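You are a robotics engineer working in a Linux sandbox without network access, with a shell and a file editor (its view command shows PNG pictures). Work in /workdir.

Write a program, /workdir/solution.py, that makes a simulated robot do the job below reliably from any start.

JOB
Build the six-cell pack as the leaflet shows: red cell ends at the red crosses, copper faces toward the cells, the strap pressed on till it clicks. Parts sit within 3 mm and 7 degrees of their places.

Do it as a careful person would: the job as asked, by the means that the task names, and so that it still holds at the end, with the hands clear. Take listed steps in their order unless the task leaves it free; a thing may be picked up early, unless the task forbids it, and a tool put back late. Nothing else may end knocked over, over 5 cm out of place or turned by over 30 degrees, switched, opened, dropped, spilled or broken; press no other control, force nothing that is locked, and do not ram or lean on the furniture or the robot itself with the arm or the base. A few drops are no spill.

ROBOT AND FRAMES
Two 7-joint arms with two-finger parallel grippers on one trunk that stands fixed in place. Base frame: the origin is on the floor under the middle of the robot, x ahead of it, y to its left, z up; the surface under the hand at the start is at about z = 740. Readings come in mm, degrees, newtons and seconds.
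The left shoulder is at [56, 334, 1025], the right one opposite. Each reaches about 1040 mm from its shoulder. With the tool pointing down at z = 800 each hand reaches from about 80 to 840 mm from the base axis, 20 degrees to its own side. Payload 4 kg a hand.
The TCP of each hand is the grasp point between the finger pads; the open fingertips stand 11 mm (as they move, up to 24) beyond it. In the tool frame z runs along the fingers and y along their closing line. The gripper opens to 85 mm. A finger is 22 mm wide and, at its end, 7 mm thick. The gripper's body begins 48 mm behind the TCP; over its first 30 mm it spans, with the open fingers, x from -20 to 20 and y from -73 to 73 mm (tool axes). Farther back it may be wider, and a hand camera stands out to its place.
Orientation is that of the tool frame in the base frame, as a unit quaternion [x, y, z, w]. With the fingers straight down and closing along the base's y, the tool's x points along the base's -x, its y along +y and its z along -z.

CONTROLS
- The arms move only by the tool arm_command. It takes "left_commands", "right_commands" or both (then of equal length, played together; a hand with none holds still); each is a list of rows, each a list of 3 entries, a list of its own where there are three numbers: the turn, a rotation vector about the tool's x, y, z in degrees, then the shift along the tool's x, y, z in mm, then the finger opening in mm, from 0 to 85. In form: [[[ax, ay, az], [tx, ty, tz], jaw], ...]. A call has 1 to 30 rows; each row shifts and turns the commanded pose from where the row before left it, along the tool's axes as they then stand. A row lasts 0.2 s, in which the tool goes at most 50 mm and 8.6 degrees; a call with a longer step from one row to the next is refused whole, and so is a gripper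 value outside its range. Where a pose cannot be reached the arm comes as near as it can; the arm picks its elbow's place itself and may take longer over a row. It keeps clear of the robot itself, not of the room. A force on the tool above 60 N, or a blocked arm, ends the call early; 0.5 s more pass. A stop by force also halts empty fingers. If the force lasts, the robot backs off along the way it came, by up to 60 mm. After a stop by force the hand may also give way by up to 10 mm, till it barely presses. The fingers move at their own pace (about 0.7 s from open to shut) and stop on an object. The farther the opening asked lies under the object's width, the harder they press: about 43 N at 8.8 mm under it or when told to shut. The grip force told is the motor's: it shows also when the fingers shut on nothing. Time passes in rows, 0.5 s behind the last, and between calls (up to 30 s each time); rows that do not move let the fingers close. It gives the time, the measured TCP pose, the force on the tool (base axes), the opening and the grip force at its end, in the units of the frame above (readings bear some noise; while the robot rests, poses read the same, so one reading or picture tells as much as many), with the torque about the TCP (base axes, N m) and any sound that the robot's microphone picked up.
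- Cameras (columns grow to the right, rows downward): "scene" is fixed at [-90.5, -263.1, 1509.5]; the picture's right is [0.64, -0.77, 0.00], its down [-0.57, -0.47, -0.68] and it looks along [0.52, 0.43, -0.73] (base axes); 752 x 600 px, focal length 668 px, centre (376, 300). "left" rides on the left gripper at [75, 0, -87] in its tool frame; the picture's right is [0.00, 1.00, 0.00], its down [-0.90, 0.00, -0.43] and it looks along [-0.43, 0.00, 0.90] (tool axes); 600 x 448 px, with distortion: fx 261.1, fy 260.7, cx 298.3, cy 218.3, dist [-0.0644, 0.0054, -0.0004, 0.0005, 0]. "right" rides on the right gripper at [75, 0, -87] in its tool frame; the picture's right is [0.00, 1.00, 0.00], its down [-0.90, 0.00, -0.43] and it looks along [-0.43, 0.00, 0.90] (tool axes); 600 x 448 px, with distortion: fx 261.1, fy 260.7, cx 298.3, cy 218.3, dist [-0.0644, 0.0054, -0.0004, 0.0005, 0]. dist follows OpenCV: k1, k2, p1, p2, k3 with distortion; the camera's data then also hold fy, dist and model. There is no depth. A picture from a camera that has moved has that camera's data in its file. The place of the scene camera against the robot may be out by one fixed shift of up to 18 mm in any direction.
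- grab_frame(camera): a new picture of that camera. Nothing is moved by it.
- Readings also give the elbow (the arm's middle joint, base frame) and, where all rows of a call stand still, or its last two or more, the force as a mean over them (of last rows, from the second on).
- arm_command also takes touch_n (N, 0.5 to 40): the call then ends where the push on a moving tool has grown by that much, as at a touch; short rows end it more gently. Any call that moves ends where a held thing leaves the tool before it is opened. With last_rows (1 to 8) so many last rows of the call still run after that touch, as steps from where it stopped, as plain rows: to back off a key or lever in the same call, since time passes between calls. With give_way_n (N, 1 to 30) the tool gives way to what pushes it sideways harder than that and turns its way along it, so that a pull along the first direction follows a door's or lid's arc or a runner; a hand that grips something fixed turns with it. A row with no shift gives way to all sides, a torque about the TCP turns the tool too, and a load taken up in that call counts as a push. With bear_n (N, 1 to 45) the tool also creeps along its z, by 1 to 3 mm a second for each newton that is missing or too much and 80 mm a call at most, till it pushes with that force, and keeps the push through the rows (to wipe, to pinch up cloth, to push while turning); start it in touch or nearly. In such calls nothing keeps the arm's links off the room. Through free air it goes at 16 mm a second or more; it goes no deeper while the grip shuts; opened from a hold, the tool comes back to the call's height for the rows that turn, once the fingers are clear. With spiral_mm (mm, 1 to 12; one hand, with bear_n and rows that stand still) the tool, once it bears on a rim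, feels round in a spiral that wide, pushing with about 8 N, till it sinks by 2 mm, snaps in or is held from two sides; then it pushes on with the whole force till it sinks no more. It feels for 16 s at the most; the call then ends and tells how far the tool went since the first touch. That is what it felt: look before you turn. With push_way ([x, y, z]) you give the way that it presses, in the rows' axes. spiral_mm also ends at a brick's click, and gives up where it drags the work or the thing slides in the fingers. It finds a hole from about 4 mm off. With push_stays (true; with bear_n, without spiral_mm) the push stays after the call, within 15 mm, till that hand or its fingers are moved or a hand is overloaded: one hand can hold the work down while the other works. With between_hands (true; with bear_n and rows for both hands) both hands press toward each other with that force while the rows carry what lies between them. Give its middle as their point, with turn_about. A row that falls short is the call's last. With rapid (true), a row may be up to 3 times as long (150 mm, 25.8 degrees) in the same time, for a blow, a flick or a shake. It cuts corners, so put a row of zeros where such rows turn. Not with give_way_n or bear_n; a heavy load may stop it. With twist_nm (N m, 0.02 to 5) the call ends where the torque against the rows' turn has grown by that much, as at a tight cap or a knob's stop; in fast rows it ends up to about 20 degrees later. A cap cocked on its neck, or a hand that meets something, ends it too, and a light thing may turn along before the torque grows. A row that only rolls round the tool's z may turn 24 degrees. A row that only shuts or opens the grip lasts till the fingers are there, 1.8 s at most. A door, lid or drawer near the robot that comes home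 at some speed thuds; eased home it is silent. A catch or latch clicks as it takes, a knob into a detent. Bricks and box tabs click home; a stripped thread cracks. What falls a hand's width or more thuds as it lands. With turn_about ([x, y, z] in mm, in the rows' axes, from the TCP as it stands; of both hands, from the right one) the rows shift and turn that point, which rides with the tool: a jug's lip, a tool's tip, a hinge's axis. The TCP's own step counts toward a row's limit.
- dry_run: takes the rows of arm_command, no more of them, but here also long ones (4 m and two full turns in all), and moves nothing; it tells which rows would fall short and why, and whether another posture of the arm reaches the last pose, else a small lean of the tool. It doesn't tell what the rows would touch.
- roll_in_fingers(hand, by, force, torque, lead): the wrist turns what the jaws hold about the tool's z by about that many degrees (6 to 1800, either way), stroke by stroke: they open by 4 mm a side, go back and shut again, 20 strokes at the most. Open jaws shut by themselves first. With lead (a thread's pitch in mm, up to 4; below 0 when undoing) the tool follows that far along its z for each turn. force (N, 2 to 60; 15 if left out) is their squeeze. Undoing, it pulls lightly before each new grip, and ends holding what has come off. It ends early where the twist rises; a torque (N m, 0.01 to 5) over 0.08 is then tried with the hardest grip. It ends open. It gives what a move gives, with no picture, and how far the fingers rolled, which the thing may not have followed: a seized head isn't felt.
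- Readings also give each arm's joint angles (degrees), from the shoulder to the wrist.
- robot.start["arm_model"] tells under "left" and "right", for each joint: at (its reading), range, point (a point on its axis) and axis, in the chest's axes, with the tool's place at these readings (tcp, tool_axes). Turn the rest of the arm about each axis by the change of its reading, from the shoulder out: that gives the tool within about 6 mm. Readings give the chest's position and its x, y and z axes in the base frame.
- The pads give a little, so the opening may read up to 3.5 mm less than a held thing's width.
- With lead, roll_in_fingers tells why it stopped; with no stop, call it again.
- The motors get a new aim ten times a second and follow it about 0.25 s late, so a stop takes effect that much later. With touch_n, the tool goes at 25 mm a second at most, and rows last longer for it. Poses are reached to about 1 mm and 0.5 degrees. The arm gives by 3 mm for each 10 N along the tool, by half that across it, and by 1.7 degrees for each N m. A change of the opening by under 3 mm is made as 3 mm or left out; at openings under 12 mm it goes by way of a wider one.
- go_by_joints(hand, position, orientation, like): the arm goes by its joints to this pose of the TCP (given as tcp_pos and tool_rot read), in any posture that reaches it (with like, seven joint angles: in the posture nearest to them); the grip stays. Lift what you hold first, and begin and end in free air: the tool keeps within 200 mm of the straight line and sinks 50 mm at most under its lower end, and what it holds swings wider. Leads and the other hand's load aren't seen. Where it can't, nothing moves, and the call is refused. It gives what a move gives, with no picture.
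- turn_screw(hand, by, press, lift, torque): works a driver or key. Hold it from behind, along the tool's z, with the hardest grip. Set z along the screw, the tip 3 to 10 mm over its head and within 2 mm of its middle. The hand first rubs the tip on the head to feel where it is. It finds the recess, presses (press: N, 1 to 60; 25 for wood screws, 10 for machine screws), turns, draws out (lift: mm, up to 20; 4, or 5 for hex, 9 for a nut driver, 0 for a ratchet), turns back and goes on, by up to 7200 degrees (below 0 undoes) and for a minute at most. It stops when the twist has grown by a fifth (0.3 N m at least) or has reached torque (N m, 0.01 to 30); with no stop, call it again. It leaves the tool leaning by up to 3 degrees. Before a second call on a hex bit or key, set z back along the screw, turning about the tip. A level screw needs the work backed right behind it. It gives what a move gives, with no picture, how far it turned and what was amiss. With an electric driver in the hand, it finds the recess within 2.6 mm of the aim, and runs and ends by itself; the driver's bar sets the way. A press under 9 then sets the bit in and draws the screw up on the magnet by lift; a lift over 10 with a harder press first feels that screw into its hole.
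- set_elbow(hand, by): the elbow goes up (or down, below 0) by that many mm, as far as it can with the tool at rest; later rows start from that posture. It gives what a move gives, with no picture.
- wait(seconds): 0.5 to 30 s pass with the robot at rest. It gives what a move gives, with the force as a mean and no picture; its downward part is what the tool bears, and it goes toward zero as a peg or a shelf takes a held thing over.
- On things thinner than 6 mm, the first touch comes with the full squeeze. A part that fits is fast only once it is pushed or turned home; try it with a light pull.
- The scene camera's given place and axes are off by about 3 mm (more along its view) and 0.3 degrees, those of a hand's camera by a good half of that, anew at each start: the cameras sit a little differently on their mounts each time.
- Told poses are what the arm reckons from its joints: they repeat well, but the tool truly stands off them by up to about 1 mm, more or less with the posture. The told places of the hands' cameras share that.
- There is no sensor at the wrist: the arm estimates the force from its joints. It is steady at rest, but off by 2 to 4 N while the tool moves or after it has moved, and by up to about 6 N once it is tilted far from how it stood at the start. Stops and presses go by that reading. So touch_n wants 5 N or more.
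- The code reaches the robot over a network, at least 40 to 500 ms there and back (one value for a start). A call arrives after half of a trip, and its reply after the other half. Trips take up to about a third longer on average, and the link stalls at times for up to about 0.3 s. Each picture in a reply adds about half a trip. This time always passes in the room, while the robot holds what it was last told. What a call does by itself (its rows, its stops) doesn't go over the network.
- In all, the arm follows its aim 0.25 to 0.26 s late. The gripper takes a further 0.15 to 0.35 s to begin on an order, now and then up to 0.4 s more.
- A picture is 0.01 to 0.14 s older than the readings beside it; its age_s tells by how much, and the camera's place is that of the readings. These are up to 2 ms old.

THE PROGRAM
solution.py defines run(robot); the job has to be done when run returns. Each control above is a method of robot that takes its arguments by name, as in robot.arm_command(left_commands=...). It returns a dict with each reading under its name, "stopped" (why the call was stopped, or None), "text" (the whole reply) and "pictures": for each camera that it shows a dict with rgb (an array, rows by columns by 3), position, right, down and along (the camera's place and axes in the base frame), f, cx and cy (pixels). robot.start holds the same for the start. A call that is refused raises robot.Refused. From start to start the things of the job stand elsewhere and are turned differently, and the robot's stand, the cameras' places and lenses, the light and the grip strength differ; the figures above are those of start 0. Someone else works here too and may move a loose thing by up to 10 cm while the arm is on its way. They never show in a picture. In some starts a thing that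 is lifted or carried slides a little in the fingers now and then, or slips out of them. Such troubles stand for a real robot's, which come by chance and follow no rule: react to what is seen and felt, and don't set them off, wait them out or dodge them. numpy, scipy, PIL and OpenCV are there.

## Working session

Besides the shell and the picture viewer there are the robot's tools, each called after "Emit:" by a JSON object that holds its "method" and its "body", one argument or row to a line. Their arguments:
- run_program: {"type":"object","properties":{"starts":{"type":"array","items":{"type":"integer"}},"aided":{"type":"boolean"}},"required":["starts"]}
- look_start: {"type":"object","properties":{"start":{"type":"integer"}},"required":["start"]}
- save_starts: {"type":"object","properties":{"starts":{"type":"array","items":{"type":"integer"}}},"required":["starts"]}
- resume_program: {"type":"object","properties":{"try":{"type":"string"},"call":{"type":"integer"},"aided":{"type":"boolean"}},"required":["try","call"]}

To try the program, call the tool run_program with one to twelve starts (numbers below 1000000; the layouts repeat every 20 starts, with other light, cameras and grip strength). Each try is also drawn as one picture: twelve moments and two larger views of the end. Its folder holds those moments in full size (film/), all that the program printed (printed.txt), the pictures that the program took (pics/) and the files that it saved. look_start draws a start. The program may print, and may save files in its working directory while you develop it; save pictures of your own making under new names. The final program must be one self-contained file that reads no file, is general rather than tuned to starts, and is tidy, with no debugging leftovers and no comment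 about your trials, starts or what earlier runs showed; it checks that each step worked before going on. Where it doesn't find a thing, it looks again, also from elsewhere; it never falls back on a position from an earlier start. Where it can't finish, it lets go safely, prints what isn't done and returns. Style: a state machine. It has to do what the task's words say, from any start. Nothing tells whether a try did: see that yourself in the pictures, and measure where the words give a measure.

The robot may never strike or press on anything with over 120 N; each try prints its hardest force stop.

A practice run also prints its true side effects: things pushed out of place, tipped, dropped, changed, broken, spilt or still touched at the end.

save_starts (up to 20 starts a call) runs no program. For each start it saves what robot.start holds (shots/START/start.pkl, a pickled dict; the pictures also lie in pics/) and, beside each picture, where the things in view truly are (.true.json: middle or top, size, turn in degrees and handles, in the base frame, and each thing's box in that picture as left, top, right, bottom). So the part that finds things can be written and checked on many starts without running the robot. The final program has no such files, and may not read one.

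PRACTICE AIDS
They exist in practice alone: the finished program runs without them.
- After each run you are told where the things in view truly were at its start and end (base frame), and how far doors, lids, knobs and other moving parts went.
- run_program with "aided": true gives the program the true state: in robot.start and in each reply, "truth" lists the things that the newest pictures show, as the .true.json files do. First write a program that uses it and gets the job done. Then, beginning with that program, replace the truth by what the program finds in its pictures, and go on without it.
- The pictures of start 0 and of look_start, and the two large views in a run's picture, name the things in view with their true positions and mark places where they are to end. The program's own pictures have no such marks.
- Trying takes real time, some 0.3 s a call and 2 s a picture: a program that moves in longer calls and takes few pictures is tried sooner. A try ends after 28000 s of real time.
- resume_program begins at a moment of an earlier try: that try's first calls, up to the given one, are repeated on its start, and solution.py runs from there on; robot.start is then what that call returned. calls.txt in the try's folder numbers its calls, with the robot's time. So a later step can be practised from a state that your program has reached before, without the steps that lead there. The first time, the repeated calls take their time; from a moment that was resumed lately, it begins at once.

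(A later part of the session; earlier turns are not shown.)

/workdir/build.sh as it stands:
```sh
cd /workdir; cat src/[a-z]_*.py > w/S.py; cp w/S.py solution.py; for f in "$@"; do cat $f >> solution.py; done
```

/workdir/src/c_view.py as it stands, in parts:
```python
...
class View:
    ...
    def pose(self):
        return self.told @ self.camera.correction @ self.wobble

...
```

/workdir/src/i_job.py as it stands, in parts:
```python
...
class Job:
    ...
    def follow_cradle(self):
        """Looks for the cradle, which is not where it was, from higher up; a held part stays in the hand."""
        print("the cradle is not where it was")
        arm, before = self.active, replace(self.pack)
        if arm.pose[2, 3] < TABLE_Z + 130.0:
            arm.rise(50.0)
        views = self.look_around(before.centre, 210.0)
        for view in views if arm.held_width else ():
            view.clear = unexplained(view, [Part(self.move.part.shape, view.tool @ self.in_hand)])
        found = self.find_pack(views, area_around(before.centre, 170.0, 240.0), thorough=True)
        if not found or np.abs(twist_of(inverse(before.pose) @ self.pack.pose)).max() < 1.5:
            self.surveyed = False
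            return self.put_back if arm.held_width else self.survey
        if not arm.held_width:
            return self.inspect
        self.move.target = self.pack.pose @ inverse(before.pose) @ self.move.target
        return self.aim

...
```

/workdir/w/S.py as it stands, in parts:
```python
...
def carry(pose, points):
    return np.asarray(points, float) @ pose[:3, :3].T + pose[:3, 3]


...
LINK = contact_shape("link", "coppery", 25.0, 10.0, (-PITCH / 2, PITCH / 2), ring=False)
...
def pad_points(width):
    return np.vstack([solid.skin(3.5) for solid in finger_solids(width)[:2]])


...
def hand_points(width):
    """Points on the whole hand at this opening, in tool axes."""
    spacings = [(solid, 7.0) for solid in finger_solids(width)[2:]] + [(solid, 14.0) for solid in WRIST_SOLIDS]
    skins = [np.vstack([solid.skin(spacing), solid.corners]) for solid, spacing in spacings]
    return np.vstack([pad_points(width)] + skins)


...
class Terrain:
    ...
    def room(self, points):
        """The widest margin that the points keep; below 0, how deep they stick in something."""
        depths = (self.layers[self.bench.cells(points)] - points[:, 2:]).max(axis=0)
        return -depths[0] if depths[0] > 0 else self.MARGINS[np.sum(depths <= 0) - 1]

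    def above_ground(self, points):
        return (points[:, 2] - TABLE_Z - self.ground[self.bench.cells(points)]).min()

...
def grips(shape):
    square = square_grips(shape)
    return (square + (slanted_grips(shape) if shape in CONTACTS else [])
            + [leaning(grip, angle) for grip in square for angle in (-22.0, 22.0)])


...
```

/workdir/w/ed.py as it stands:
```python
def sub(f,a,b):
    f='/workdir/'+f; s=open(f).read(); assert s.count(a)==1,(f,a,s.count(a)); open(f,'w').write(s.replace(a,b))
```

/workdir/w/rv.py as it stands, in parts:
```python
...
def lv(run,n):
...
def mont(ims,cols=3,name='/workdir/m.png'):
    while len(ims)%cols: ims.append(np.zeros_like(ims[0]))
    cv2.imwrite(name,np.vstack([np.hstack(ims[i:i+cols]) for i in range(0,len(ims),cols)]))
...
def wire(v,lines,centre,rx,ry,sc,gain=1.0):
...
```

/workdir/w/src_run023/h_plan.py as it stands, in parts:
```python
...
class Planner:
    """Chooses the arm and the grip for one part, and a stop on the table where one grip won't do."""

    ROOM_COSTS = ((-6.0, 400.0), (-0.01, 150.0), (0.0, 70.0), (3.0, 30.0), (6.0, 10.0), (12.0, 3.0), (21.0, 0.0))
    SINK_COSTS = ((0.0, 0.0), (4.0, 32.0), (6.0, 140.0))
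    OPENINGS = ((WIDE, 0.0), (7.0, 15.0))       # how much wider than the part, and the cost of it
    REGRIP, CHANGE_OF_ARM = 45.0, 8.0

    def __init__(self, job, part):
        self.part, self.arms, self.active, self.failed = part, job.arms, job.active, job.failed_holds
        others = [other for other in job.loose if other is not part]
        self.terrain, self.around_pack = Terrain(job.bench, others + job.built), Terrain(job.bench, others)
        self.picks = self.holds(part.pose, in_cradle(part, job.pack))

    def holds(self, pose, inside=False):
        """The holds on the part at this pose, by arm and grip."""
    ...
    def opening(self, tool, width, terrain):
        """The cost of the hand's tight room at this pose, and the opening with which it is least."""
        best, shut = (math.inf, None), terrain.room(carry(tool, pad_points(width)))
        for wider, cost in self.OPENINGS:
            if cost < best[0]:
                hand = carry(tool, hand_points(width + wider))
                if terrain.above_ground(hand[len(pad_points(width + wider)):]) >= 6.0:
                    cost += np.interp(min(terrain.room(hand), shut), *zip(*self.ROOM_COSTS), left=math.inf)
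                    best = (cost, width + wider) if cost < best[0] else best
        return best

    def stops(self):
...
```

```bash
cd /workdir/w && python - <<'E'
from rv import *
ims=[]
for n in (115,116,126):
    v=lv('026_start145',n); p=v.part; g=grips(LINK)[33 if n<120 else 28]; tool=p.pose@g.tool
    pts=carry(tool,pad_points(65.0)); pts=pts[pts[:,2]<750]
    ims.append(wire(v,[(pts,(0,255,255))],p.centre,100,80,2))
mont(ims,3)
E
cat t20.out
```

```text
(no output)
```

View /workdir/m.png

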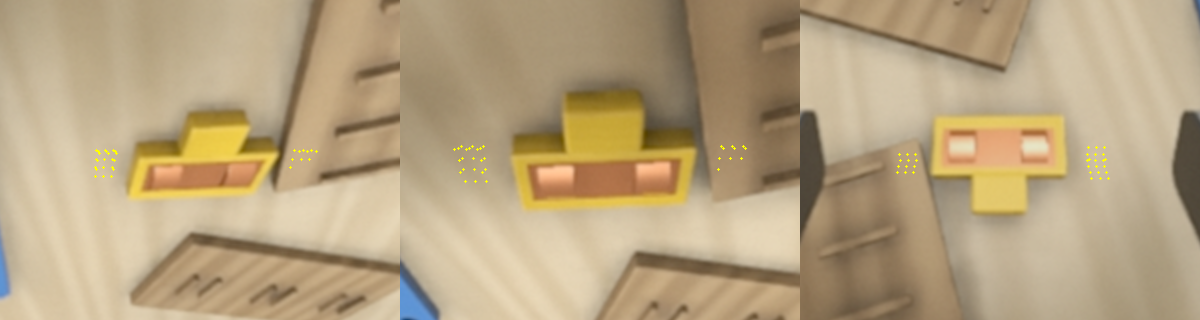

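```bash
cd /workdir/w && sleep 100; cat t20.out; python - <<'E'
from ed import sub
sub('src/h_plan.py','''                hand = carry(tool, hand_points(width + wider))
                if terrain.above_ground(hand[len(pad_points(width + wider)):]) >= 6.0:
                    cost += np.interp(min(terrain.room(hand), shut), *zip(*self.ROOM_COSTS), left=math.inf)
''','''                hand = carry(tool, hand_points(width + wider))
                pads, linkage = np.split(hand, [len(pad_points(width + wider))])
                if terrain.above_ground(linkage) >= 6.0:
                    cost += self.ON_BOARD * max(0.0, -terrain.above_ground(pads))
                    cost += np.interp(min(terrain.room(hand), shut), *zip(*self.ROOM_COSTS), left=math.inf)
''')
sub('src/h_plan.py','''    REGRIP, CHANGE_OF_ARM = 45.0, 8.0
''','''    ON_BOARD = 20.0                             # for each mm that an open finger would land too early
    REGRIP, CHANGE_OF_ARM = 45.0, 8.0
''')
f='src/i_job.py'
sub(f,'''        arm, before = self.active, replace(self.pack)
        if arm.pose''','''        arm, before, self.surveyed = self.active, replace(self.pack), False
        if arm.pose''')
sub(f,'''            self.surveyed = False
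            return self.put_back if arm.held_width else self.survey
''','''            return self.put_back if arm.held_width else self.survey
        self.surveyed = True
''')
E
cd .. && bash build.sh; n=$(grep -n "view 134 " runs/026_start145/log.txt | cut -d: -f1); sed -n "$n,$((n+60))p" runs/026_start145/log.txt | grep -v "route room\|^.\{12\} *truth *$\|STATE choose\|STATE examine\|STATE recover\|  view" | sed 's/ q .*//' | cut -c1-150 | tail -n +14 | head -36
```

```text
[1312.6] STATE grasp
[1318.6]     feel off [-0.1 -0.2 -0.1] Fz -1 w 35.5
[1322.8] STATE aim
[1328.2]     truth cradle 614 84 759 y-90 t0; l link 629 11 804 y-91 t0;
[1328.2]     held link True first 0.80 20 best 0.80 of 1 at [628.5  10.8 804.7] dtool [-0.2  0.2 -0.3] [-0.  0. -0.]
[1328.2]     fit cradle 1 0.00 0 at [598.9  37.3 759. ] d [ 0. -0.  0.] [0. 0. 0.]
[1328.2] STATE follow_cradle
[1333.5]     truth cradle 614 84 759 y-90 t0; l link 591 -47 917 y-90 t0;
[1337.1]     truth cradle 614 84 759 y-90 t0; l link 548 107 918 y-60 t0;
[1340.7]     truth cradle 614 84 759 y-90 t0; l link 530 37 919 y-90 t0;
[1340.7]     find cradle [('0.52', [616, 83, 760])]
[1340.7] STATE aim
[1345.5]     truth cradle 614 84 759 y-90 t0; l link 645 57 805 y-91 t0;
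[1345.5]     held link True first 0.88 22 best 0.88 of 1 at [645.1  56.2 805.1] dtool [-0.1  0.   0.2] [ 0.  0. -0.]
[1345.5]     fit cradle 1 0.88 286 at [614.4  83.3 759.2] d [-1.4  0.2  0.2] [-0.  -0.   0.2]
[1345.5]     sense 1.17
[1347.8] STATE insert
[1353.0]     feel off [0.3 0.2 2.8] Fz 0 w 20.0
[1353.0] STATE release
[1358.4] STATE verify
[1361.4]     truth cradle 614 84 759 y-90 t0; l link 587 57 763 y-90 t0;
[1361.4]     fit cradle 1 0.62 76 at [615.3  83.5 758.8] d [ 0.9  0.1 -0.4] [-0.   0.   0.3]
[1361.4]     sits 10 True 0.74 29 fill 1.00 sense 0.46 off [-0.3 -0.  -0.   0.3  0.1  0.1]
[1361.4]   move black terminal [454.07 193.59 745.39] tilt 94 right grip 10 cost 128 STOP [ 369.6  -187.27  748.24] up -0.1
[1368.0]     truth cradle 614 84 759 y-90 t0; rminal 455 194 745 y71 t96;
[1371.4]     truth rminal 455 194 745 y71 t96;
[1371.4]     settle black terminal 0.96 sense 1.48 at [455.3 193.8 745.9] d [1.3 0.2 0.5] [-0.5 -1.1 -0. ] tilt 95.3
[1371.4] STATE grasp
[1377.3]     feel off [-0.1  1.  -0.8] Fz -1 w 38.1
[1381.8]   TROUBLE grasp the fingers missed the black terminal
[1387.1] STATE search
```

```bash
cd /workdir && sed -n '555,640p' runs/026_start151/log.txt | grep -v "^.\{12\} *truth *$\|STATE choose\|STATE examine\|STATE recover" | sed 's/ q .*//' | cut -c1-160 | head -64; echo ...; awk 'NR>640' runs/026_start151/log.txt | grep "move \|TROUBLE" | cut -c1-130 | sed -n '1,4p;40,44p'; cat w/t20.out
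```

```text
[ 996.7] INJECT insert 13 [ 5. 17.  6.]
[ 997.9] STATE insert
[ 997.9]     stopped: touch [] w 52.1 F [2.2, -1.4, 0.6]
[1001.5]     feel off [ 0.   0.1 13.9] Fz 1 w 52.1
[1007.8]     stopped: touch [] w 52.1 F [0.6, -3.4, 2.2]
[1010.9]     feel off [ 1.2 -1.  11.8] Fz 2 w 52.1
[1017.7]     stopped: touch [] w 52.1 F [-0.5, -0.1, 0.8]
[1020.6]     feel off [ 1.7 -0.3 11.9] Fz 1 w 52.1
[1020.6] STATE aim
[1023.8]   view 130 left [548. -45. 817.] yaw 0
[1023.8]     truth cradle 514 -62 759 y-90 t0;  strap 549 -45 798 y-90 t1;
[1023.8]     held strap True first 0.99 133 best 0.99 of 1 at [547.6 -43.2 799.6] dtool [ 0.2  1.8 -0.4] [-0.3 -1.1  0.7]
[1023.8]     fit cradle 1 0.55 296 at [513.1 -50.7 759. ] d [-5.9 -5.8  0. ] [-0.  -0.  -0.1]
[1025.6] STATE insert
[1025.6]     stopped: touch [] w 52.1 F [1.8, -0.6, 0.1]
[1029.1]     feel off [ 0.8 -0.5 14.9] Fz 1 w 52.1
[1035.7]     stopped: touch [] w 52.1 F [1.1, -2.3, 1.1]
[1038.4]     feel off [ 0.8 -0.8 13.1] Fz 2 w 52.1
[1045.2]     stopped: touch [] w 52.1 F [0.7, -0.3, 0.1]
[1048.0]     feel off [ 2.2 -1.4 13.2] Fz 0 w 52.1
[1048.0] STATE aim
[1051.2]   view 131 left [542. -52. 817.] yaw 1
[1051.2]     truth cradle 515 -66 759 y-89 t0;  strap 542 -52 798 y-89 t2;
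[1051.2]     held strap True first 0.99 135 best 0.99 of 1 at [541.1 -51.2 799.9] dtool [ 0.2 -0.5 -0.5] [ 0.1 -0.9 -0.3]
[1051.2]     fit cradle 1 0.52 285 at [513.7 -53.3 758.9] d [ 0.6 -2.6 -0.1] [-0.  -0.   0.2]
[1052.8] STATE insert
[1052.8]     stopped: touch [] w 52.1 F [1.5, -2.5, 1.7]
[1056.6]     feel off [-0.1  0.6 13.5] Fz 3 w 52.1
[1063.1]     stopped: touch [] w 52.1 F [0.4, -2.9, 1.9]
[1066.1]     feel off [ 0.6 -0.8 13. ] Fz 2 w 52.1
[1072.7]     stopped: touch [] w 52.1 F [1.5, -2.4, 3.1]
[1075.7]     feel off [ 0.8 -0.8 13.2] Fz 3 w 52.1
[1075.7] STATE aim
[1078.9]   view 132 left [545. -54. 815.] yaw 1
[1078.9]     truth cradle 515 -70 759 y-89 t0;  strap 545 -54 796 y-89 t3;
[1078.9]     held strap True first 1.00 135 best 1.00 of 1 at [543.5 -52.4 798.1] dtool [0.1 0.6 0.2] [-0.2 -0.4  0.3]
[1078.9]     fit cradle 1 0.61 298 at [514.3 -57.8 758.9] d [ 0.6 -4.5  0. ] [-0. -0.  0.]
[1080.5] STATE insert
[1080.5]     stopped: touch [] w 52.1 F [1.3, -2.4, 2.2]
[1083.7]     feel off [ 1.2 -0.4 15.7] Fz 2 w 52.1
[1090.3]     stopped: touch [] w 52.1 F [0.6, -1.2, 0.3]
[1093.0]     feel off [ 1.4 -0.8 12.7] Fz -1 w 52.1
[1100.0]     stopped: touch [] w 52.1 F [0.2, -1.6, 2.0]
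[1102.8]     feel off [ 0.9 -1.4 13.7] Fz 2 w 52.1
[1102.8] STATE put_back
[1104.2] STATE set_down
[1107.9]   view 133 left [ 298. -186.  802.] yaw 30
[1107.9]     truth  strap 298 -187 782 y-60 t3;
[1107.9]     held strap True first 1.00 135 best 1.00 of 1 at [ 295.9 -186.1  784.5] dtool [ 0.  -0.5 -0.2] [ 0.  -0.4 -0.1]
[1109.5]     stopped: touch [] w 52.1 F [0.4, -2.6, 0.7]
[1113.4]     feel off [0.1 0.  8.7] Fz 1 w 52.1
[1118.3]   move strap [ 295.  -186.   749.5] tilt 0 left grip 0 cost 19 seat 13
[1121.2]   view 134 left [ 313. -256.  853.] yaw 30
[1121.2]     truth  strap 297 -187 749 y-60 t0;
[1124.0]   view 135 left [ 308. -178.  828.] yaw 30
[1124.0]     truth  strap 297 -187 749 y-60 t0;
[1124.0]     settle strap 1.00 sense 0.00 at [ 296.5 -187.4  751. ] d [ 1.5 -1.4  1.5] [0.  0.  0.5] tilt 0.0
[1124.0] STATE grasp
[1128.9]     feel off [-0.4 -0.5 -0.3] Fz 0 w 66.7
[1133.2] STATE aim
[1137.8]   view 136 left [542. -56. 817.] yaw 1
[1137.8]     truth cradle 516 -73 759 y-89 t0;  strap 542 -56 797 y-89 t0;
[1137.8]     held strap True first 0.91 122 best 0.91 of 1 at [541.7 -56.2 798.3] dtool [1.1 0.2 0.2] [ 0.  -0.9 -0.1]
[1137.8]     fit cradle 1 0.53 230 at [515.3 -60.  758.9] d [ 1.  -2.1 -0. ] [-0.  -0.   0.3]
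...
[1259.3]   move strap [ 295.  -213.   749.5] tilt 0 left grip 0 cost 23 seat 13
[1401.2]   move strap [ 295.  -213.   749.5] tilt 0 left grip 0 cost 24 seat 13
[1542.8]   move strap [ 295.  -213.   749.5] tilt 0 left grip 0 cost 25 seat 13
[1684.2]   move strap [ 295.  -213.   749.5] tilt 0 left grip 0 cost 26 seat 13
```

```bash
cd /workdir && n=$(grep -n "STATE press" runs/026_start151/log.txt | head -1 | cut -d: -f1); sed -n "$((n-9)),$((n+22))p" runs/026_start151/log.txt | grep -v "^.\{12\} *truth *$\|STATE choose\|STATE examine" | sed 's/ q .*//' | cut -c1-170; cat w/t20.out; grep -A7 "STATE press" runs/024_start12[02]/log.txt | cut -d/ -f3- | cut -c9-200 | grep -v view; grep -B2 "STATE press" runs/02[24]_*/log.txt | grep -o "feel off.*" | tr '\n' ';'
```

```text
[3157.8]   view 235 left [ 554. -156.  820.] yaw 11
[3157.8]     truth cradle 552 -169 759 y-81 t0;  strap 550 -157 799 y-80 t4;
[3157.8]     held strap True first 0.95 136 best 0.95 of 1 at [ 549.9 -155.1  798.8] dtool [-1.   1.6  0.8] [-0.3  0.   0.7]
[3157.8]     fit cradle 1 0.54 217 at [ 549.3 -154.1  759.5] d [-0.1  1.8 -0. ] [ 0.  -0.   0.1]
[3159.2] STATE insert
[3159.2]     stopped: touch [] w 52.4 F [-1.0, -1.5, -0.4]
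[3163.1]     feel off [-0.3 -0.   9.4] Fz -1 w 52.4
[3169.7]     stopped: touch [] w 52.4 F [1.4, -2.7, 0.6]
[3172.5]     feel off [ 1.3 -0.3  8.4] Fz 2 w 52.4
[3172.5] STATE press
[3180.4] STATE put_back
[3181.8] STATE set_down
[3185.2]   TROUBLE set_down the left hand fell short
[3185.2] STATE recover
[3186.8]     stopped: touch [] w 52.1 F [0.3, -1.8, 0.0]
[3191.2]     feel off [-0.5  0.3 29.6] Fz 1 w 52.1
[3198.7] STATE search
[3213.8]   view 236 right [ 327. -310.  910.] yaw 30
[3225.6]   view 237 right [ 283. -146.  910.] yaw 0
[3228.4]   view 238 right [ 223. -231.  910.] yaw -0
[3228.4]     find strap [('0.99', [295, -231, 751])]
[3228.4] STATE inspect
[3232.9]   view 239 right [ 564. -214.  875.] yaw -0
[3232.9]     truth cradle 554 -171 759 y-81 t0;
[3235.9]   view 240 right [564. -94. 875.] yaw -0
[3235.9]     truth cradle 554 -171 759 y-81 t0;
[3238.7]   view 241 right [ 504. -154.  875.] yaw -0
[3238.7]     truth cradle 554 -171 759 y-81 t0;
[ 985.6] STATE press
[ 985.6]     stopped: None ['heard: snap'] w 52.0 F [-4.7, 4.3, 24.0]
[ 991.0] STATE release
[ 999.6] STATE verify
[1002.1]     truth cradle 514 -12 759 y-90 t0;  strap 514 -12 778 y-90 t0;
[1002.1]     fit cradle 1 0.94 198 at [513.9 -11.7 758.7] d [ 1.7 -1.2 -0.2] [ 0.  -0.   0.1]
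[1002.1]     sits 13 True 0.92 173 fill 1.00 sense 0.00 off [ 0.7  0.4  0.1  0.1 -0.7  0.1]

[ 895.2] STATE press
[ 895.2]     stopped: None ['heard: snap'] w 52.1 F [-5.8, -4.2, 24.6]
[ 900.4] STATE release
[ 908.0] STATE verify
[ 910.3]     truth cradle 515 -9 759 y-90 t0;  strap 515 -9 778 y-90 t0;
[ 910.3]     fit cradle 1 0.93 197 at [515.9  -8.  758.8] d [2.1 1.1 0.1] [-0.  -0.   0.1]
[ 910.3]     sits 13 True 0.93 173 fill 1.00 sense 0.00 off [ 0.7  0.7  0.1  0.1 -0.7  0. ]
feel off [-0.3 -0.5  6.2] Fz 1 w 52.1;feel off [0.  0.1 5.9] Fz 3 w 52.1;feel off [-0.1 -0.   6.7] Fz -0 w 52.1;feel off [ 0.  -0.1  6.1] Fz 1 w 52.0;feel off [-0.4  0.2  6.8] Fz 3 w 52.0;feel off [0.1 0.  6.6] Fz 1 w 52.0;feel off [ 0.1 -0.1  6.8] Fz 2 w 52.0;feel off [-0.3  0.   6.7] Fz 1 w 52.1;feel off [-0.3 -0.2  6.5] Fz 2 w 52.0;feel off [ 0.3 -0.1  6.6] Fz 4 w 52.0;feel off [0.3 0.2 6.4] Fz 2 w 51.9;feel off [-0.7 -0.   6.6] Fz 1 w 52.0;feel off [-0.2  0.3  6.4] Fz 1 w 51.8;feel off [-0.1  0.2  7.1] Fz 1 w 51.9;
```

```bash
cd /workdir; cat w/t20.out 2>/dev/null | tail -30; ls; wc -l src/*.py; cat build.sh
```

```text
build.sh
log.txt
m.png
pics
runs
shots
solution.py
src
start0
w
   87 src/a_geom.py
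  272 src/b_shapes.py
  162 src/c_view.py
  158 src/d_fit.py
  165 src/e_find.py
  149 src/f_room.py
  214 src/g_arm.py
  205 src/h_plan.py
  600 src/i_job.py
 2012 total
cd /workdir; cat src/[a-z]_*.py > w/S.py; cp w/S.py solution.py; for f in "$@"; do cat $f >> solution.py; done
```

```bash
cd /workdir; cat src/i_job.py
```

```text
# ---------------------------------------------------------------- the job

class Job:
    """The state machine: each state is a method that gives the next state, or None at the end."""

    SURVEY = ((520, 470, 35), (560, 300, 15), (560, 130, 0), (560, -40, 0), (340, -40, 0), (340, 130, 0),
              (375, 390, 30))                                           # x, y to the arm's side, yaw
    CALIBRATION = ((25, -45, 100, 0, 0), (25, 45, 100, 0, 0), (-15, 0, 90, 0, 25), (0, 30, 105, 90, 0),
                   (0, -30, 105, -90, 0), (-50, 0, 130, 180, 0))        # from the cradle: x, y, z, yaw, lean
    SWEEPS = ((0, 0), (0, 0), (1.8, 0), (-1.8, 0), (0, 1.8), (0, -1.8), (3.5, 0), (-3.5, 0))    # around a seat
    MOST_STEPS, MOST_TROUBLES, MOST_SURVEYS = 600, 30, 6
    GOOD_MATCH = 0.62

    def __init__(self, robot):
        self.robot, self.readings = robot, dict(robot.start)
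        self.arms = [Arm(robot, self.readings, name) for name in ("right", "left")]
        self.active, self.parked, self.calibrated = None, set(), set()
        self.bench, self.pack, self.views = None, None, []
        self.loose, self.filled, self.strangers, self.failed_holds = [], [], [], []
        self.move, self.in_hand = None, None
        self.steps = self.troubles = self.surveys = 0
        self.surveyed = self.inspected = self.clicked = False

    def run(self):
        state = self.survey
        while state:
            self.steps += 1
            if self.steps > self.MOST_STEPS or self.troubles > self.MOST_TROUBLES:
                state = self.finish
            try:
                state = state()
            except (Trouble, self.robot.Refused) as trouble:
                print(f"{state.__name__}: {trouble}")
                self.troubles += 1
                state = None if state == self.finish else self.recover
        self.report()

    # ------------------------------------------------------------ moving and looking

    @property
    def seated(self):
        return [Part(seat.shape, self.pack.pose @ seat.pose) for seat in self.filled]

    @property
    def built(self):
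        return [self.pack] + self.seated if self.pack else []

    @property
    def known(self):
        return self.loose + self.built

    @property
    def empty(self):
        return [seat for seat in SEATS if seat not in self.filled]

    @property
    def fillable(self):
        """The empty seats in which a part counts as seated when it is seen there: the strap has to click."""
        return [seat for seat in self.empty if seat.shape is not STRAP or self.clicked]

    def route(self, arm, goal):
        """The lowest way to the goal that leaves room all along, else the roomiest; and its room."""
        points = hand_points(self.move.grip.width if arm.held_width else OPEN)
        obstacles = self.known
        if arm.held_width:
            points = np.vstack([points, carry(self.in_hand, np.vstack([self.move.part.shape.core,
                                                                       self.move.part.shape.corners]))])
            obstacles = [part for part in obstacles if part is not self.move.part]
        terrain = Terrain(self.bench, obstacles) if self.bench else None
        best = (None, -math.inf)
        for legs in arm.routes(goal):
            across = [legs[0][-1]] + sum(legs[1:-1], [])
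            poses = across[:1] + [pose for a, b in zip(across, across[1:]) for pose in arm.line(a, b, step=20.0)]
            room = math.inf if terrain is None else min(min(terrain.room(placed), terrain.above_ground(placed) - 8.0)
                                                        for placed in (carry(pose, points) for pose in poses))
            if room > best[1] and arm.is_free(sum(legs, [])):
                best = (legs, room)
            if best[1] >= 12.0:
                break
        return best

    def go(self, arm, goal):
        for other in self.arms:
            if other not in self.parked and (other is not arm or arm.wound):
                self.park(other)
        self.parked.discard(arm)
        self.active = arm
        self.travel(arm, goal)
        if np.abs(twist_of(inverse(goal) @ arm.pose)).max() > 4.0:
            raise Trouble(f"the {arm.name} hand fell short")
        arm.raise_elbow()

    def travel(self, arm, goal):
        legs, room = self.route(arm, goal)
        if room < -10.0:
            raise Trouble(f"no way for the {arm.name} hand")
        poses, last = [], arm.aim
        for leg in legs:
            if len(leg) > 1 or np.abs(twist_of(inverse(last) @ leg[-1])).max() > 0.05:
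                poses += leg + leg[-1:]
                last = leg[-1]
        stopped = arm.follow(poses)
        if stopped:
            arm.wait(1.0)
            raise Trouble(stopped)

    def park(self, arm):
        place = fingers_down(420, arm.side * 560, 1010, arm.side * 65)
        self.travel(arm, place)
        if arm.wound:
            arm.unwind(place)
        self.parked.add(arm)

    def can_look_from(self, arm, pose, terrain):
        return arm.reaches(pose) and (terrain is None or terrain.room(carry(pose, hand_points(OPEN))) >= 6.0)

    def look_from(self, arm, choices, least=2):
        """A view for each list of tool poses, from the first pose of it that the arm can take."""
        terrain = Terrain(self.bench, self.known) if self.bench else None
        views = []
        for poses in choices:
            pose = next((pose for pose in poses if self.can_look_from(arm, pose, terrain)), None)
            if pose is not None:
                self.go(arm, pose)
                views.append(arm.look())
        if len(views) < least:
            raise Trouble(f"the {arm.name} hand cannot get a view")
        return views

    def look_around(self, place, height=170.0, spread=85.0, behind=False):
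        """Views of a place from three sides, or from all four, by the arm that suits it or that holds a part."""
        def poses(station):
            x, y, facing = station
            return [shift(*place[:2], TABLE_Z + height + higher) @ turn(z=facing + yaw) @ fingers_down(x, y, 0)
                    for higher in (0, 60) for yaw in (0, 30, -30, 60, -60)]

        def merit(arm):
            reached = sum(any(map(arm.reaches, poses(station))) for station in stations)
            return bool(arm.held_width), reached, arm is self.active

        stations = [(-10, -spread, 0), (-10, spread, 0), (-70, 0, 0)] + [(0, 0, 180)] * behind
        return self.look_from(max(self.arms, key=merit), map(poses, stations))

    def find_pack(self, views, area, thorough):
        """Takes the cradle's pose from the best find, nearness to its last place counted; false if there is none."""
        finds = find(cradle_shape(self.filled), views, [], self.bench, area, thorough)
        if not finds:
            print("the cradle was not found")
            return False
        if self.calibrated:
            finds.sort(key=lambda found: 0.002 * np.linalg.norm(found[1].centre - self.pack.centre) - found[0])
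        self.pack = Part(CRADLE, at_height(finds[0][1].pose, TABLE_Z))
        return True

    def refit_pack(self, views, wobble=FIXED):
        """Corrects the cradle's pose; false, and nothing changed, if it is not where it was."""
        pack = replace(self.pack)
        share, count = fit(pack, copies(views), self.loose + self.seated, LEVEL, wobble=wobble)
        if share < 0.45 or count < 20:
            return False
        self.pack.pose = pack.pose
        return True

    def sits(self, seat, views):
        """Whether the views show a part in this seat, the right way round."""
        rest = [self.pack] + [part for part, other in zip(self.seated, self.filled) if other is not seat]
        part = Part(seat.shape, self.pack.pose @ seat.pose)
        views = copies(views)
        if seat.shape in TERMINALS:
            ring = carry(part.pose, np.c_[circle(2.0, 8), np.full(8, RING_TOP)])
            in_place = np.median([pick(view.mask("ring"), view.project(ring)).mean() for view in views]) > 0.55
        else:
            several = len(views) > 1
            share, count = fit(part, views, rest, (2.0, 2.0, 1.5 if several else 0.3, 1.5, 1.5, 3.0),
                               wobble=STEADY if several else FIXED, reaches=(4, 2.5, 2.5))
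            in_place = share > 0.35 and count > 6 and self.is_at(part, seat)
        return in_place and filling(part, views, rest) > 0.7 and sense(part, views, rest) > -0.3

    def is_at(self, part, seat):
        off = twist_of(inverse(shift(*seat.shape.centre)) @ inverse(self.pack.pose @ seat.pose) @ part.pose
                       @ shift(*seat.shape.centre))
        if seat.shape is STRAP:
            return part.shape is STRAP and np.linalg.norm(off[:3]) < (10.0 if self.clicked else 2.5)
        return part.shape is seat.shape and np.linalg.norm(off[:3]) < 2.5 and np.linalg.norm(off[4:]) < 7.0

    def missing(self, shape):
        return sum(seat.shape is shape for seat in self.empty) - sum(part.shape is shape for part in self.loose)

    def adopt(self, shape, views, least, area=BENCH, thorough=False):
        """Adds the best finds of this shape to the loose parts, as many as are missing."""
        def strange(part):
            return any(kind is shape and np.linalg.norm(place - part.centre) < 12.0 for kind, place in self.strangers)

        finds = [part for match, part in find(shape, views, self.known, self.bench, area, thorough)
                 if match > least and not strange(part)]
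        for part in finds[:self.missing(shape)]:
            seats = [seat for seat in self.fillable if self.is_at(part, seat)]
            self.filled += seats
            self.loose += [] if seats else [part]

    # ------------------------------------------------------------ states that look

    def survey(self):
        """Looks over the whole bench with both hands."""
        self.surveys += 1
        if self.surveys > self.MOST_SURVEYS:
            return self.finish
        self.bench, self.loose, self.views = None, [], []
        self.surveyed, self.inspected = True, False
        aside = 20.0 * ((self.surveys - 1) % 3)
        for arm in sorted(self.arms, key=lambda arm: arm is not self.active):
            self.views += self.look_from(arm, [
                [fingers_down(x, arm.side * (y + aside), 990 - aside, arm.side * (yaw + more)) for more in (0, 20, -20)]
                for x, y, yaw in self.SURVEY])
        return self.find_cradle

    def find_cradle(self):
        self.bench = Bench(self.views)
        return self.locate if self.find_pack(self.views, BENCH, thorough=self.surveys > 1) else self.survey

    def follow_cradle(self):
        """Looks for the cradle, which is not where it was, from higher up; a held part stays in the hand."""
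        print("the cradle is not where it was")
        arm, before, self.surveyed = self.active, replace(self.pack), False
        if arm.pose[2, 3] < TABLE_Z + 130.0:
            arm.rise(50.0)
        views = self.look_around(before.centre, 210.0)
        for view in views if arm.held_width else ():
            view.clear = unexplained(view, [Part(self.move.part.shape, view.tool @ self.in_hand)])
        found = self.find_pack(views, area_around(before.centre, 170.0, 240.0), thorough=True)
        if not found or np.abs(twist_of(inverse(before.pose) @ self.pack.pose)).max() < 1.5:
            return self.put_back if arm.held_width else self.survey
        self.surveyed = True
        if not arm.held_width:
            return self.inspect
        self.move.target = self.pack.pose @ inverse(before.pose) @ self.move.target
        return self.aim

    def locate(self):
        """Finds the loose parts in the survey, and maps what else stands about."""
        self.loose, self.bench = [], Bench(self.views)
        for shape in (CELL, STRAP) + CONTACTS:
            for thorough in (False, True):
                if self.missing(shape):
                    self.adopt(shape, self.views, 0.45 if thorough else 0.55, thorough=thorough)
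        for view in self.views:
            self.bench.learn(view, self.known)
        return self.choose if len(self.calibrated) == len(self.arms) else self.calibrate

    def calibrate(self):
        """Finds how each camera sits on its hand from close views of the cradle's marks."""
        for arm in sorted(set(self.arms) - self.calibrated, key=lambda arm: arm is not self.active):
            centre = shift(*self.pack.pose[:3, 3])
            views = self.look_from(arm, [[centre @ shift(x, y, z + higher) @ turn(z=yaw + more) @ turn(y=-lean)
                                          @ fingers_down(0, 0, 0) for higher in (0, 40) for more in (0, 25, -25)]
                                         for x, y, z, yaw, lean in self.CALIBRATION])
            pack = replace(self.pack)
            share, _ = fit(pack, copies(views), self.loose + self.seated, (15.0, 15.0, 0.6, 0.1, 0.1, 10.0),
                           wobble=STEADY, reaches=(9, 6, 4, 2.5, 2.5), camera=arm.camera)
            if share < 0.7:
                print("the cradle is not where it was")
                arm.camera.correction = np.eye(4)
                return self.survey
            self.pack.pose = at_height(pack.pose, TABLE_Z)
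            self.calibrated.add(arm)
        return self.locate

    def choose(self):
        """Plans the next move for the first empty seat in the leaflet's order."""
        self.move = None
        if not self.empty:
            return self.finish
        if not self.surveyed:
            return self.survey
        seat = self.empty[0]
        if seat.shape is STRAP and not self.inspected:
            return self.inspect
        planners = [Planner(self, part) for part in self.loose if part.shape is seat.shape]
        if not planners:
            print(f"a {seat.shape.name} is missing")
            self.strangers = []
            return self.survey if self.inspected else self.inspect

        def rank(move):
            way = abs(move.part.centre[1] - move.target[1, 3])
            return move.cost + 0.02 * way - 100.0 * in_cradle(move.part, self.pack)

        moves = [move for planner in planners for move in [planner.direct(seat, self.pack)] if move]
        if not moves or min(move.cost for move in moves) > 90.0:
            moves = [move for planner in planners for move in [planner.by_stops(seat, self.pack)] if move]
        self.move = min(moves, key=rank, default=None)
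        goal = carry(self.pack.pose, seat.centre)
        in_the_way = [part for part in self.loose if part.shape is not seat.shape
                      and in_cradle(part, self.pack) and np.linalg.norm(part.centre - goal) < part.shape.radius + 45.0]
        if self.move is None or self.move.cost > 220.0:
            in_the_way += [part for planner in planners for part in neighbours(planner.part, self.loose, 25.0)]
        for part in in_the_way:
            aside = Planner(self, part).aside()
            if aside and aside.cost < 150.0:
                self.move = aside
                break
        if self.move is None:
            print(f"no grip suits a {seat.shape.name}")
            return self.survey
        return self.examine

    def examine(self):
        """Looks at the part closely from two sides, the last time from right over its grip."""
        move, arm, part, tool = self.move, self.move.arm, self.move.part, self.move.hold.tool
        self.failed_holds.append((arm, move.grip, part.centre))
        ahead, across = unit(np.cross((0, 0, 1), tool[:3, 1])), tool[:3, 1] * (1, 1, 0)
        side = 1 if across @ (arm.pose[:3, 3] - tool[:3, 3]) > 0 else -1
        aside = [shift(*(way * across + forth * ahead + (0, 0, up))) @ tool
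                 for up in (85, 125, 55) for way, forth in ((70 * side, 20), (-70 * side, 20), (0, 60), (0, -60))]
        over = [shift(*(forth * ahead + (0, 0, up))) @ tool for up in (60, 80, 110, 45) for forth in (-15, 0)]
        views = self.look_from(arm, (aside, over), least=1)
        before = replace(part)
        others = [other for other in self.known if other is not part]
        if settle(part, views, others, STEADY) < self.GOOD_MATCH:
            print(f"a {part.shape.name} is not where it was")
            part.pose = before.pose
            return self.search
        self.level(part)
        for view in views:
            self.bench.learn(view, self.known)
        planned, move.hold = move.hold, Planner(self, part).picks.get((arm, move.grip))
        change = twist_of(inverse(before.pose) @ part.pose)
        if (move.hold is None or move.hold.cost > planned.cost + 100.0
                or np.linalg.norm(change[3:]) > 25.0 or np.linalg.norm(change[:3]) > 15.0):
            self.failed_holds.pop()
            return self.choose
        lifted = shift(z=50.0) @ move.hold.tool
        return self.grasp if arm.is_free([lifted, move.hold.tool, lifted]) else self.choose

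    @staticmethod
    def level(part):
        """Sets a part that was seen nearly upright exactly so."""
        if part.pose[2, 2] > math.cos(math.radians(4.5)):
            part.pose = shift(*part.centre) @ turn(z=heading(part.pose[:3, 0])) @ shift(*-part.shape.centre)

    def inspect(self):
        """Checks all seats in close views of the pack, and looks for missing parts in and around it."""
        views = self.look_around(self.pack.centre + (25, 0, 0), 135.0, 60.0, behind=True)
        if not self.refit_pack(views, STEADY):
            return self.follow_cradle
        self.inspected = True
        for seat in self.fillable:
            if self.missing(seat.shape) and self.sits(seat, views):
                self.filled.append(seat)
        doubted = [seat for seat in self.filled if not self.sits(seat, views)]
        self.filled = [seat for seat in self.filled if seat not in doubted]
        self.adopt_near(self.pack.centre, views)
        for seat in doubted:
            if seat not in self.filled and self.missing(seat.shape):
                print(f"a {seat.shape.name} shows badly in its seat, but lies nowhere else")
                self.filled.append(seat)
        return self.choose

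    def adopt_near(self, place, views):
        for shape in (CELL, STRAP) + CONTACTS:
            if self.missing(shape):
                self.adopt(shape, views, self.GOOD_MATCH + 0.05, area_around(place, 150.0, 190.0), thorough=True)

    def search(self):
        """Looks for the part of the present move around the place where it was last."""
        part, self.move = self.move.part, None
        if part in self.loose:
            self.loose.remove(part)
        place = part.centre
        views = self.look_around(place)
        if np.linalg.norm(self.pack.centre - place) < 220.0 and self.refit_pack(views, STEADY):
            for seat in self.fillable[:1]:
                if seat.shape is part.shape and self.sits(seat, views):
                    self.filled.append(seat)
                    return self.choose
        elif in_cradle(part, self.pack):
            return self.follow_cradle
        for other in neighbours(part, self.loose, 60.0):
            seen = best_views(views, other.centre, 3)
            if len(seen) > 1 and settle(other, seen, self.known, STEADY) < self.GOOD_MATCH:
                self.loose.remove(other)
        self.adopt_near(place, views)
        if self.missing(part.shape):
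            self.strangers = self.strangers[-3:] + [(part.shape, place)]
            return self.survey
        return self.choose

    # ------------------------------------------------------------ states that handle a part

    def grasp(self):
        move, arm, part, tool = self.move, self.move.arm, self.move.part, self.move.hold.tool
        opening = move.grip.width + 6.0 if in_cradle(part, self.pack) and part.shape is CELL else move.hold.opening
        lowest = carry(tool, pad_points(move.grip.width))[:, 2].min()
        clear = carry(part.pose, part.shape.corners)[:, 2].max() - lowest + 6.0
        arm.jaw = opening
        if arm.move(shift(z=clear + 20.0) @ tool, 15.0, rest=0) or arm.move(shift(z=clear) @ tool, 6.0):
            raise Trouble("the hand was stopped over the part")
        if arm.feel_to(tool, 3.0) > 3.0:
            raise Trouble("the fingers came down on something")
        if arm.reading("force")[2] > Arm.TOUCH:
            arm.rise(1.5)
        arm.set_jaw(0.0)
        arm.wait()
        if not -3.5 < arm.width - move.grip.width < 2.5:
            arm.set_jaw(opening)
            raise Trouble(f"the fingers missed the {part.shape.name}")
        self.failed_holds.pop()
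        arm.held_width = arm.width
        x, _, z, _, pitch, _ = twist_of(inverse(arm.pose) @ part.pose @ move.grip.tool)
        self.in_hand = nudge((x, 0, z, 0, pitch, 0)) @ inverse(move.grip.tool)
        if arm.rise(clear + 6.0, 8.0):
            arm.wait(1.0)
        return self.aim if move.seat else self.set_down

    def measure_held(self, view):
        """Corrects the held part's pose in the hand from a view; false if it does not show there."""
        part, tool = self.move.part, view.tool
        others = [other for other in self.known if other is not part]
        part.pose = tool @ self.in_hand
        trial = replace(part)
        share, _ = fit(trial, [view], others, (0.9, 1.0, 3.5, 0.3, 1.0, 1.0), tool)
        if share < 0.68 or np.linalg.norm(trial.centre - part.centre) > 5.0:
            for sunk, pitch in itertools.product((0, 5, 10), (0, 12, -12, 28, -28)):
                guess = Part(part.shape, tool @ shift(z=sunk + 15) @ turn(y=pitch) @ shift(z=-15) @ self.in_hand)
                match, _ = fit(guess, [view], others, (6.0, 1.5, 3.0, 1.0, 8.0, 2.0), tool, reaches=(10, 6, 4, 2.5))
                match -= 0.012 * np.linalg.norm(rotation_vector(inverse(part.pose) @ guess.pose)).clip(max=15.0)
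                if match > share + 0.08:
                    share, trial = match, guess
        if share < 0.45:
            print(f"the {part.shape.name} is not seen well in the hand")
            return False
        part.pose = level_cell(trial.pose) if part.shape is CELL else trial.pose
        self.in_hand = inverse(tool) @ part.pose
        return True

    def set_down(self):
        """Puts the held part on the table, to take it anew from there."""
        move, arm, part = self.move, self.move.arm, self.move.part
        self.go(arm, shift(z=35.0) @ move.target @ inverse(self.in_hand))
        self.measure_held(arm.look())
        tool = move.target @ inverse(self.in_hand)
        arm.move(shift(z=15.0) @ tool, 8.0)
        arm.feel_to(shift(z=-6.0) @ tool)
        part.pose = arm.pose @ self.in_hand
        self.let_go(arm, move.grip.width + WIDE)
        part.pose = move.target
        return self.choose

    def let_go(self, arm, opening):
        if arm.reading("force")[2] > Arm.TOUCH:
            arm.rise(0.27 * arm.reading("force")[2], 3.0)
        arm.set_jaw(opening)
        arm.follow([], rest=2)
        arm.rise(12.0, 4.0)
        arm.rise(33.0, 15.0)
        arm.jaw = OPEN

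    def aim(self):
        """Measures the held part and the cradle in one view, from where the part shows against the table."""
        move, arm, part = self.move, self.move.arm, self.move.part
        seat = inverse(self.pack.pose) @ move.target
        hover = shift(z={CELL: 34.0, STRAP: 22.0}.get(part.shape, 42.0)) @ move.target @ inverse(self.in_hand)
        ahead = -self.pack.pose[:3, 0] * np.sign(self.pack.pose[:3, 0] @ hover[:3, 0])
        beyond_cells = shift(*(ahead * (SLOT_X - ahead @ (move.target - self.pack.pose)[:3, 3]))) @ hover
        self.go(arm, beyond_cells if part.shape is not CELL and arm.reaches(beyond_cells) else hover)
        view = arm.look()
        measured = self.measure_held(view)
        if not self.refit_pack([view]):
            return self.follow_cradle
        if not measured:
            return self.put_back
        if part.shape in CONTACTS and sense(part, [view]) < -0.3:
            return self.turn_round
        move.target = self.pack.pose @ seat
        tool = move.target @ inverse(self.in_hand)
        if not arm.reaches(tool) or tool[2, 2] > -0.93:
            return self.put_back
        if arm.move(shift(z=hover[2, 3] - tool[2, 3]) @ tool, 15.0):
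            raise Trouble("the hand was stopped over the cradle")
        return self.insert

    def insert(self):
        """Lowers the held part into its seat; where it meets the rim, it feels round for the way in."""
        move, arm = self.move, self.move.arm
        rim, seated = {CELL: (5.0, 2.5), STRAP: (9.0, 6.0)}.get(move.part.shape, (RIM - FLOOR, 2.5))
        tool, arm.heard = move.target @ inverse(self.in_hand), ""
        gap = arm.feel_to(shift(z=-3.0) @ tool) - 3.0
        if seated < gap < rim + 6.0:
            rim = gap + 1.0
            for offset in self.SWEEPS[move.sweeps:][:2]:
                move.sweeps += 1
                centre = shift(*(self.pack.pose[:3, :2] @ offset)) @ tool
                arm.move(shift(z=rim + 2.0) @ centre, 3.0)
                steps = list(circle(1.6, 6)) * 4
                circles = [shift(*step, rim + 1.0 - 0.19 * row) @ centre for row, step in enumerate(steps)]
                if not arm.follow(circles, touch_n=15.0):
                    gap = arm.feel_to(shift(z=-3.0) @ centre, 1.5) - 3.0
                    if gap < seated:
                        break
        if gap < seated:
            return self.press if move.part.shape is STRAP else self.release
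        move.sweeps += 4 * (gap >= rim + 6.0)
        return self.aim if move.sweeps < len(self.SWEEPS) else self.put_back

    def turn_round(self):
        """The held part shows its other face than was thought: it is taken anew."""
        self.in_hand = self.in_hand @ turn(z=180)
        self.move.grip = replace(self.move.grip, tool=turn(z=180) @ self.move.grip.tool)
        return self.put_back

    def put_back(self):
        """Sets the held part down on a free spot, standing as it does in the hand."""
        move, arm = self.move, self.move.arm
        move.given_up = True
        arm.rise(30.0)
        planner = Planner(self, move.part)
        hand = hand_points(move.grip.width + WIDE)
        spots = [(arm.strain(tool) - planner.terrain.room(carry(tool, hand)) + 40.0 * tool[2, 2], rest)
                 for rest in planner.stops() for tool in [rest @ inverse(self.in_hand)] if tool[2, 2] < -0.5]
        cost, move.target = min(spots, key=lambda spot: spot[0], default=(math.inf, None))
        if cost == math.inf:
            raise Trouble("no free spot for the held part")
        move.seat = None
        return self.set_down

    def press(self):
        """Presses the strap down till it clicks, and then once more, firmly."""
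        arm = self.move.arm
        arm.follow([], rest=10, bear_n=25.0)
        arm.follow([], rest=10, bear_n=45.0)
        if not arm.heard:
            arm.rise(-4.0, 1.0)
            arm.wait()
        if arm.heard:
            self.clicked = True
            return self.release
        print("the strap did not click")
        self.inspected = False
        return self.put_back

    def release(self):
        move, arm = self.move, self.move.arm
        move.part.pose = arm.pose @ self.in_hand
        self.let_go(arm, move.grip.width + 6.0)
        return self.verify

    def verify(self):
        move, arm = self.move, self.move.arm
        arm.rise(15.0)
        view = arm.look()
        self.loose.remove(move.part)
        self.filled.append(move.seat)
        if not (self.refit_pack([view]) and self.sits(move.seat, [view])):
            print(f"the {move.part.shape.name} is not seen in its seat")
            if move.part.shape is STRAP:
                return self.inspect
            self.filled.pop()
            return self.search
        print(f"{len(self.filled)} of {len(SEATS)}: {move.part.shape.name} seated")
        return self.choose

    # ------------------------------------------------------------ states that end a trouble or the job

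    def recover(self):
        """Frees the hand, then looks again."""
        arm, move = self.active, self.move
        if arm is None:
            return self.survey
        holding, arm.held_width = arm.held_width, None
        arm.wait(1.0)
        if holding:
            if arm.width > holding - 4.0:
                if not move.given_up:
                    arm.held_width = holding
                    return self.put_back
                self.drop_off(arm)
            move.part.pose = arm.pose @ self.in_hand
        if arm.pose[2, 3] < TABLE_Z + 90.0:
            arm.rise(50.0)
        arm.set_jaw(OPEN)
        return self.search if move and self.bench else self.survey

    def drop_off(self, arm):
        """Lowers what the hand holds till it rests on whatever is below, and lets go."""
        arm.feel_to(at_height(arm.aim, TABLE_Z), 3.0)
        self.let_go(arm, self.move.grip.width + 6.0)

    def finish(self):
        if self.active and self.active.held_width:
            self.drop_off(self.active)
        for arm in self.arms:
            if arm not in self.parked:
                self.park(arm)

    def report(self):
        print(f"not done: {', '.join(seat.shape.name for seat in self.empty)}" if self.empty else "the pack is built")


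def run(robot):
    Job(robot).run()
```

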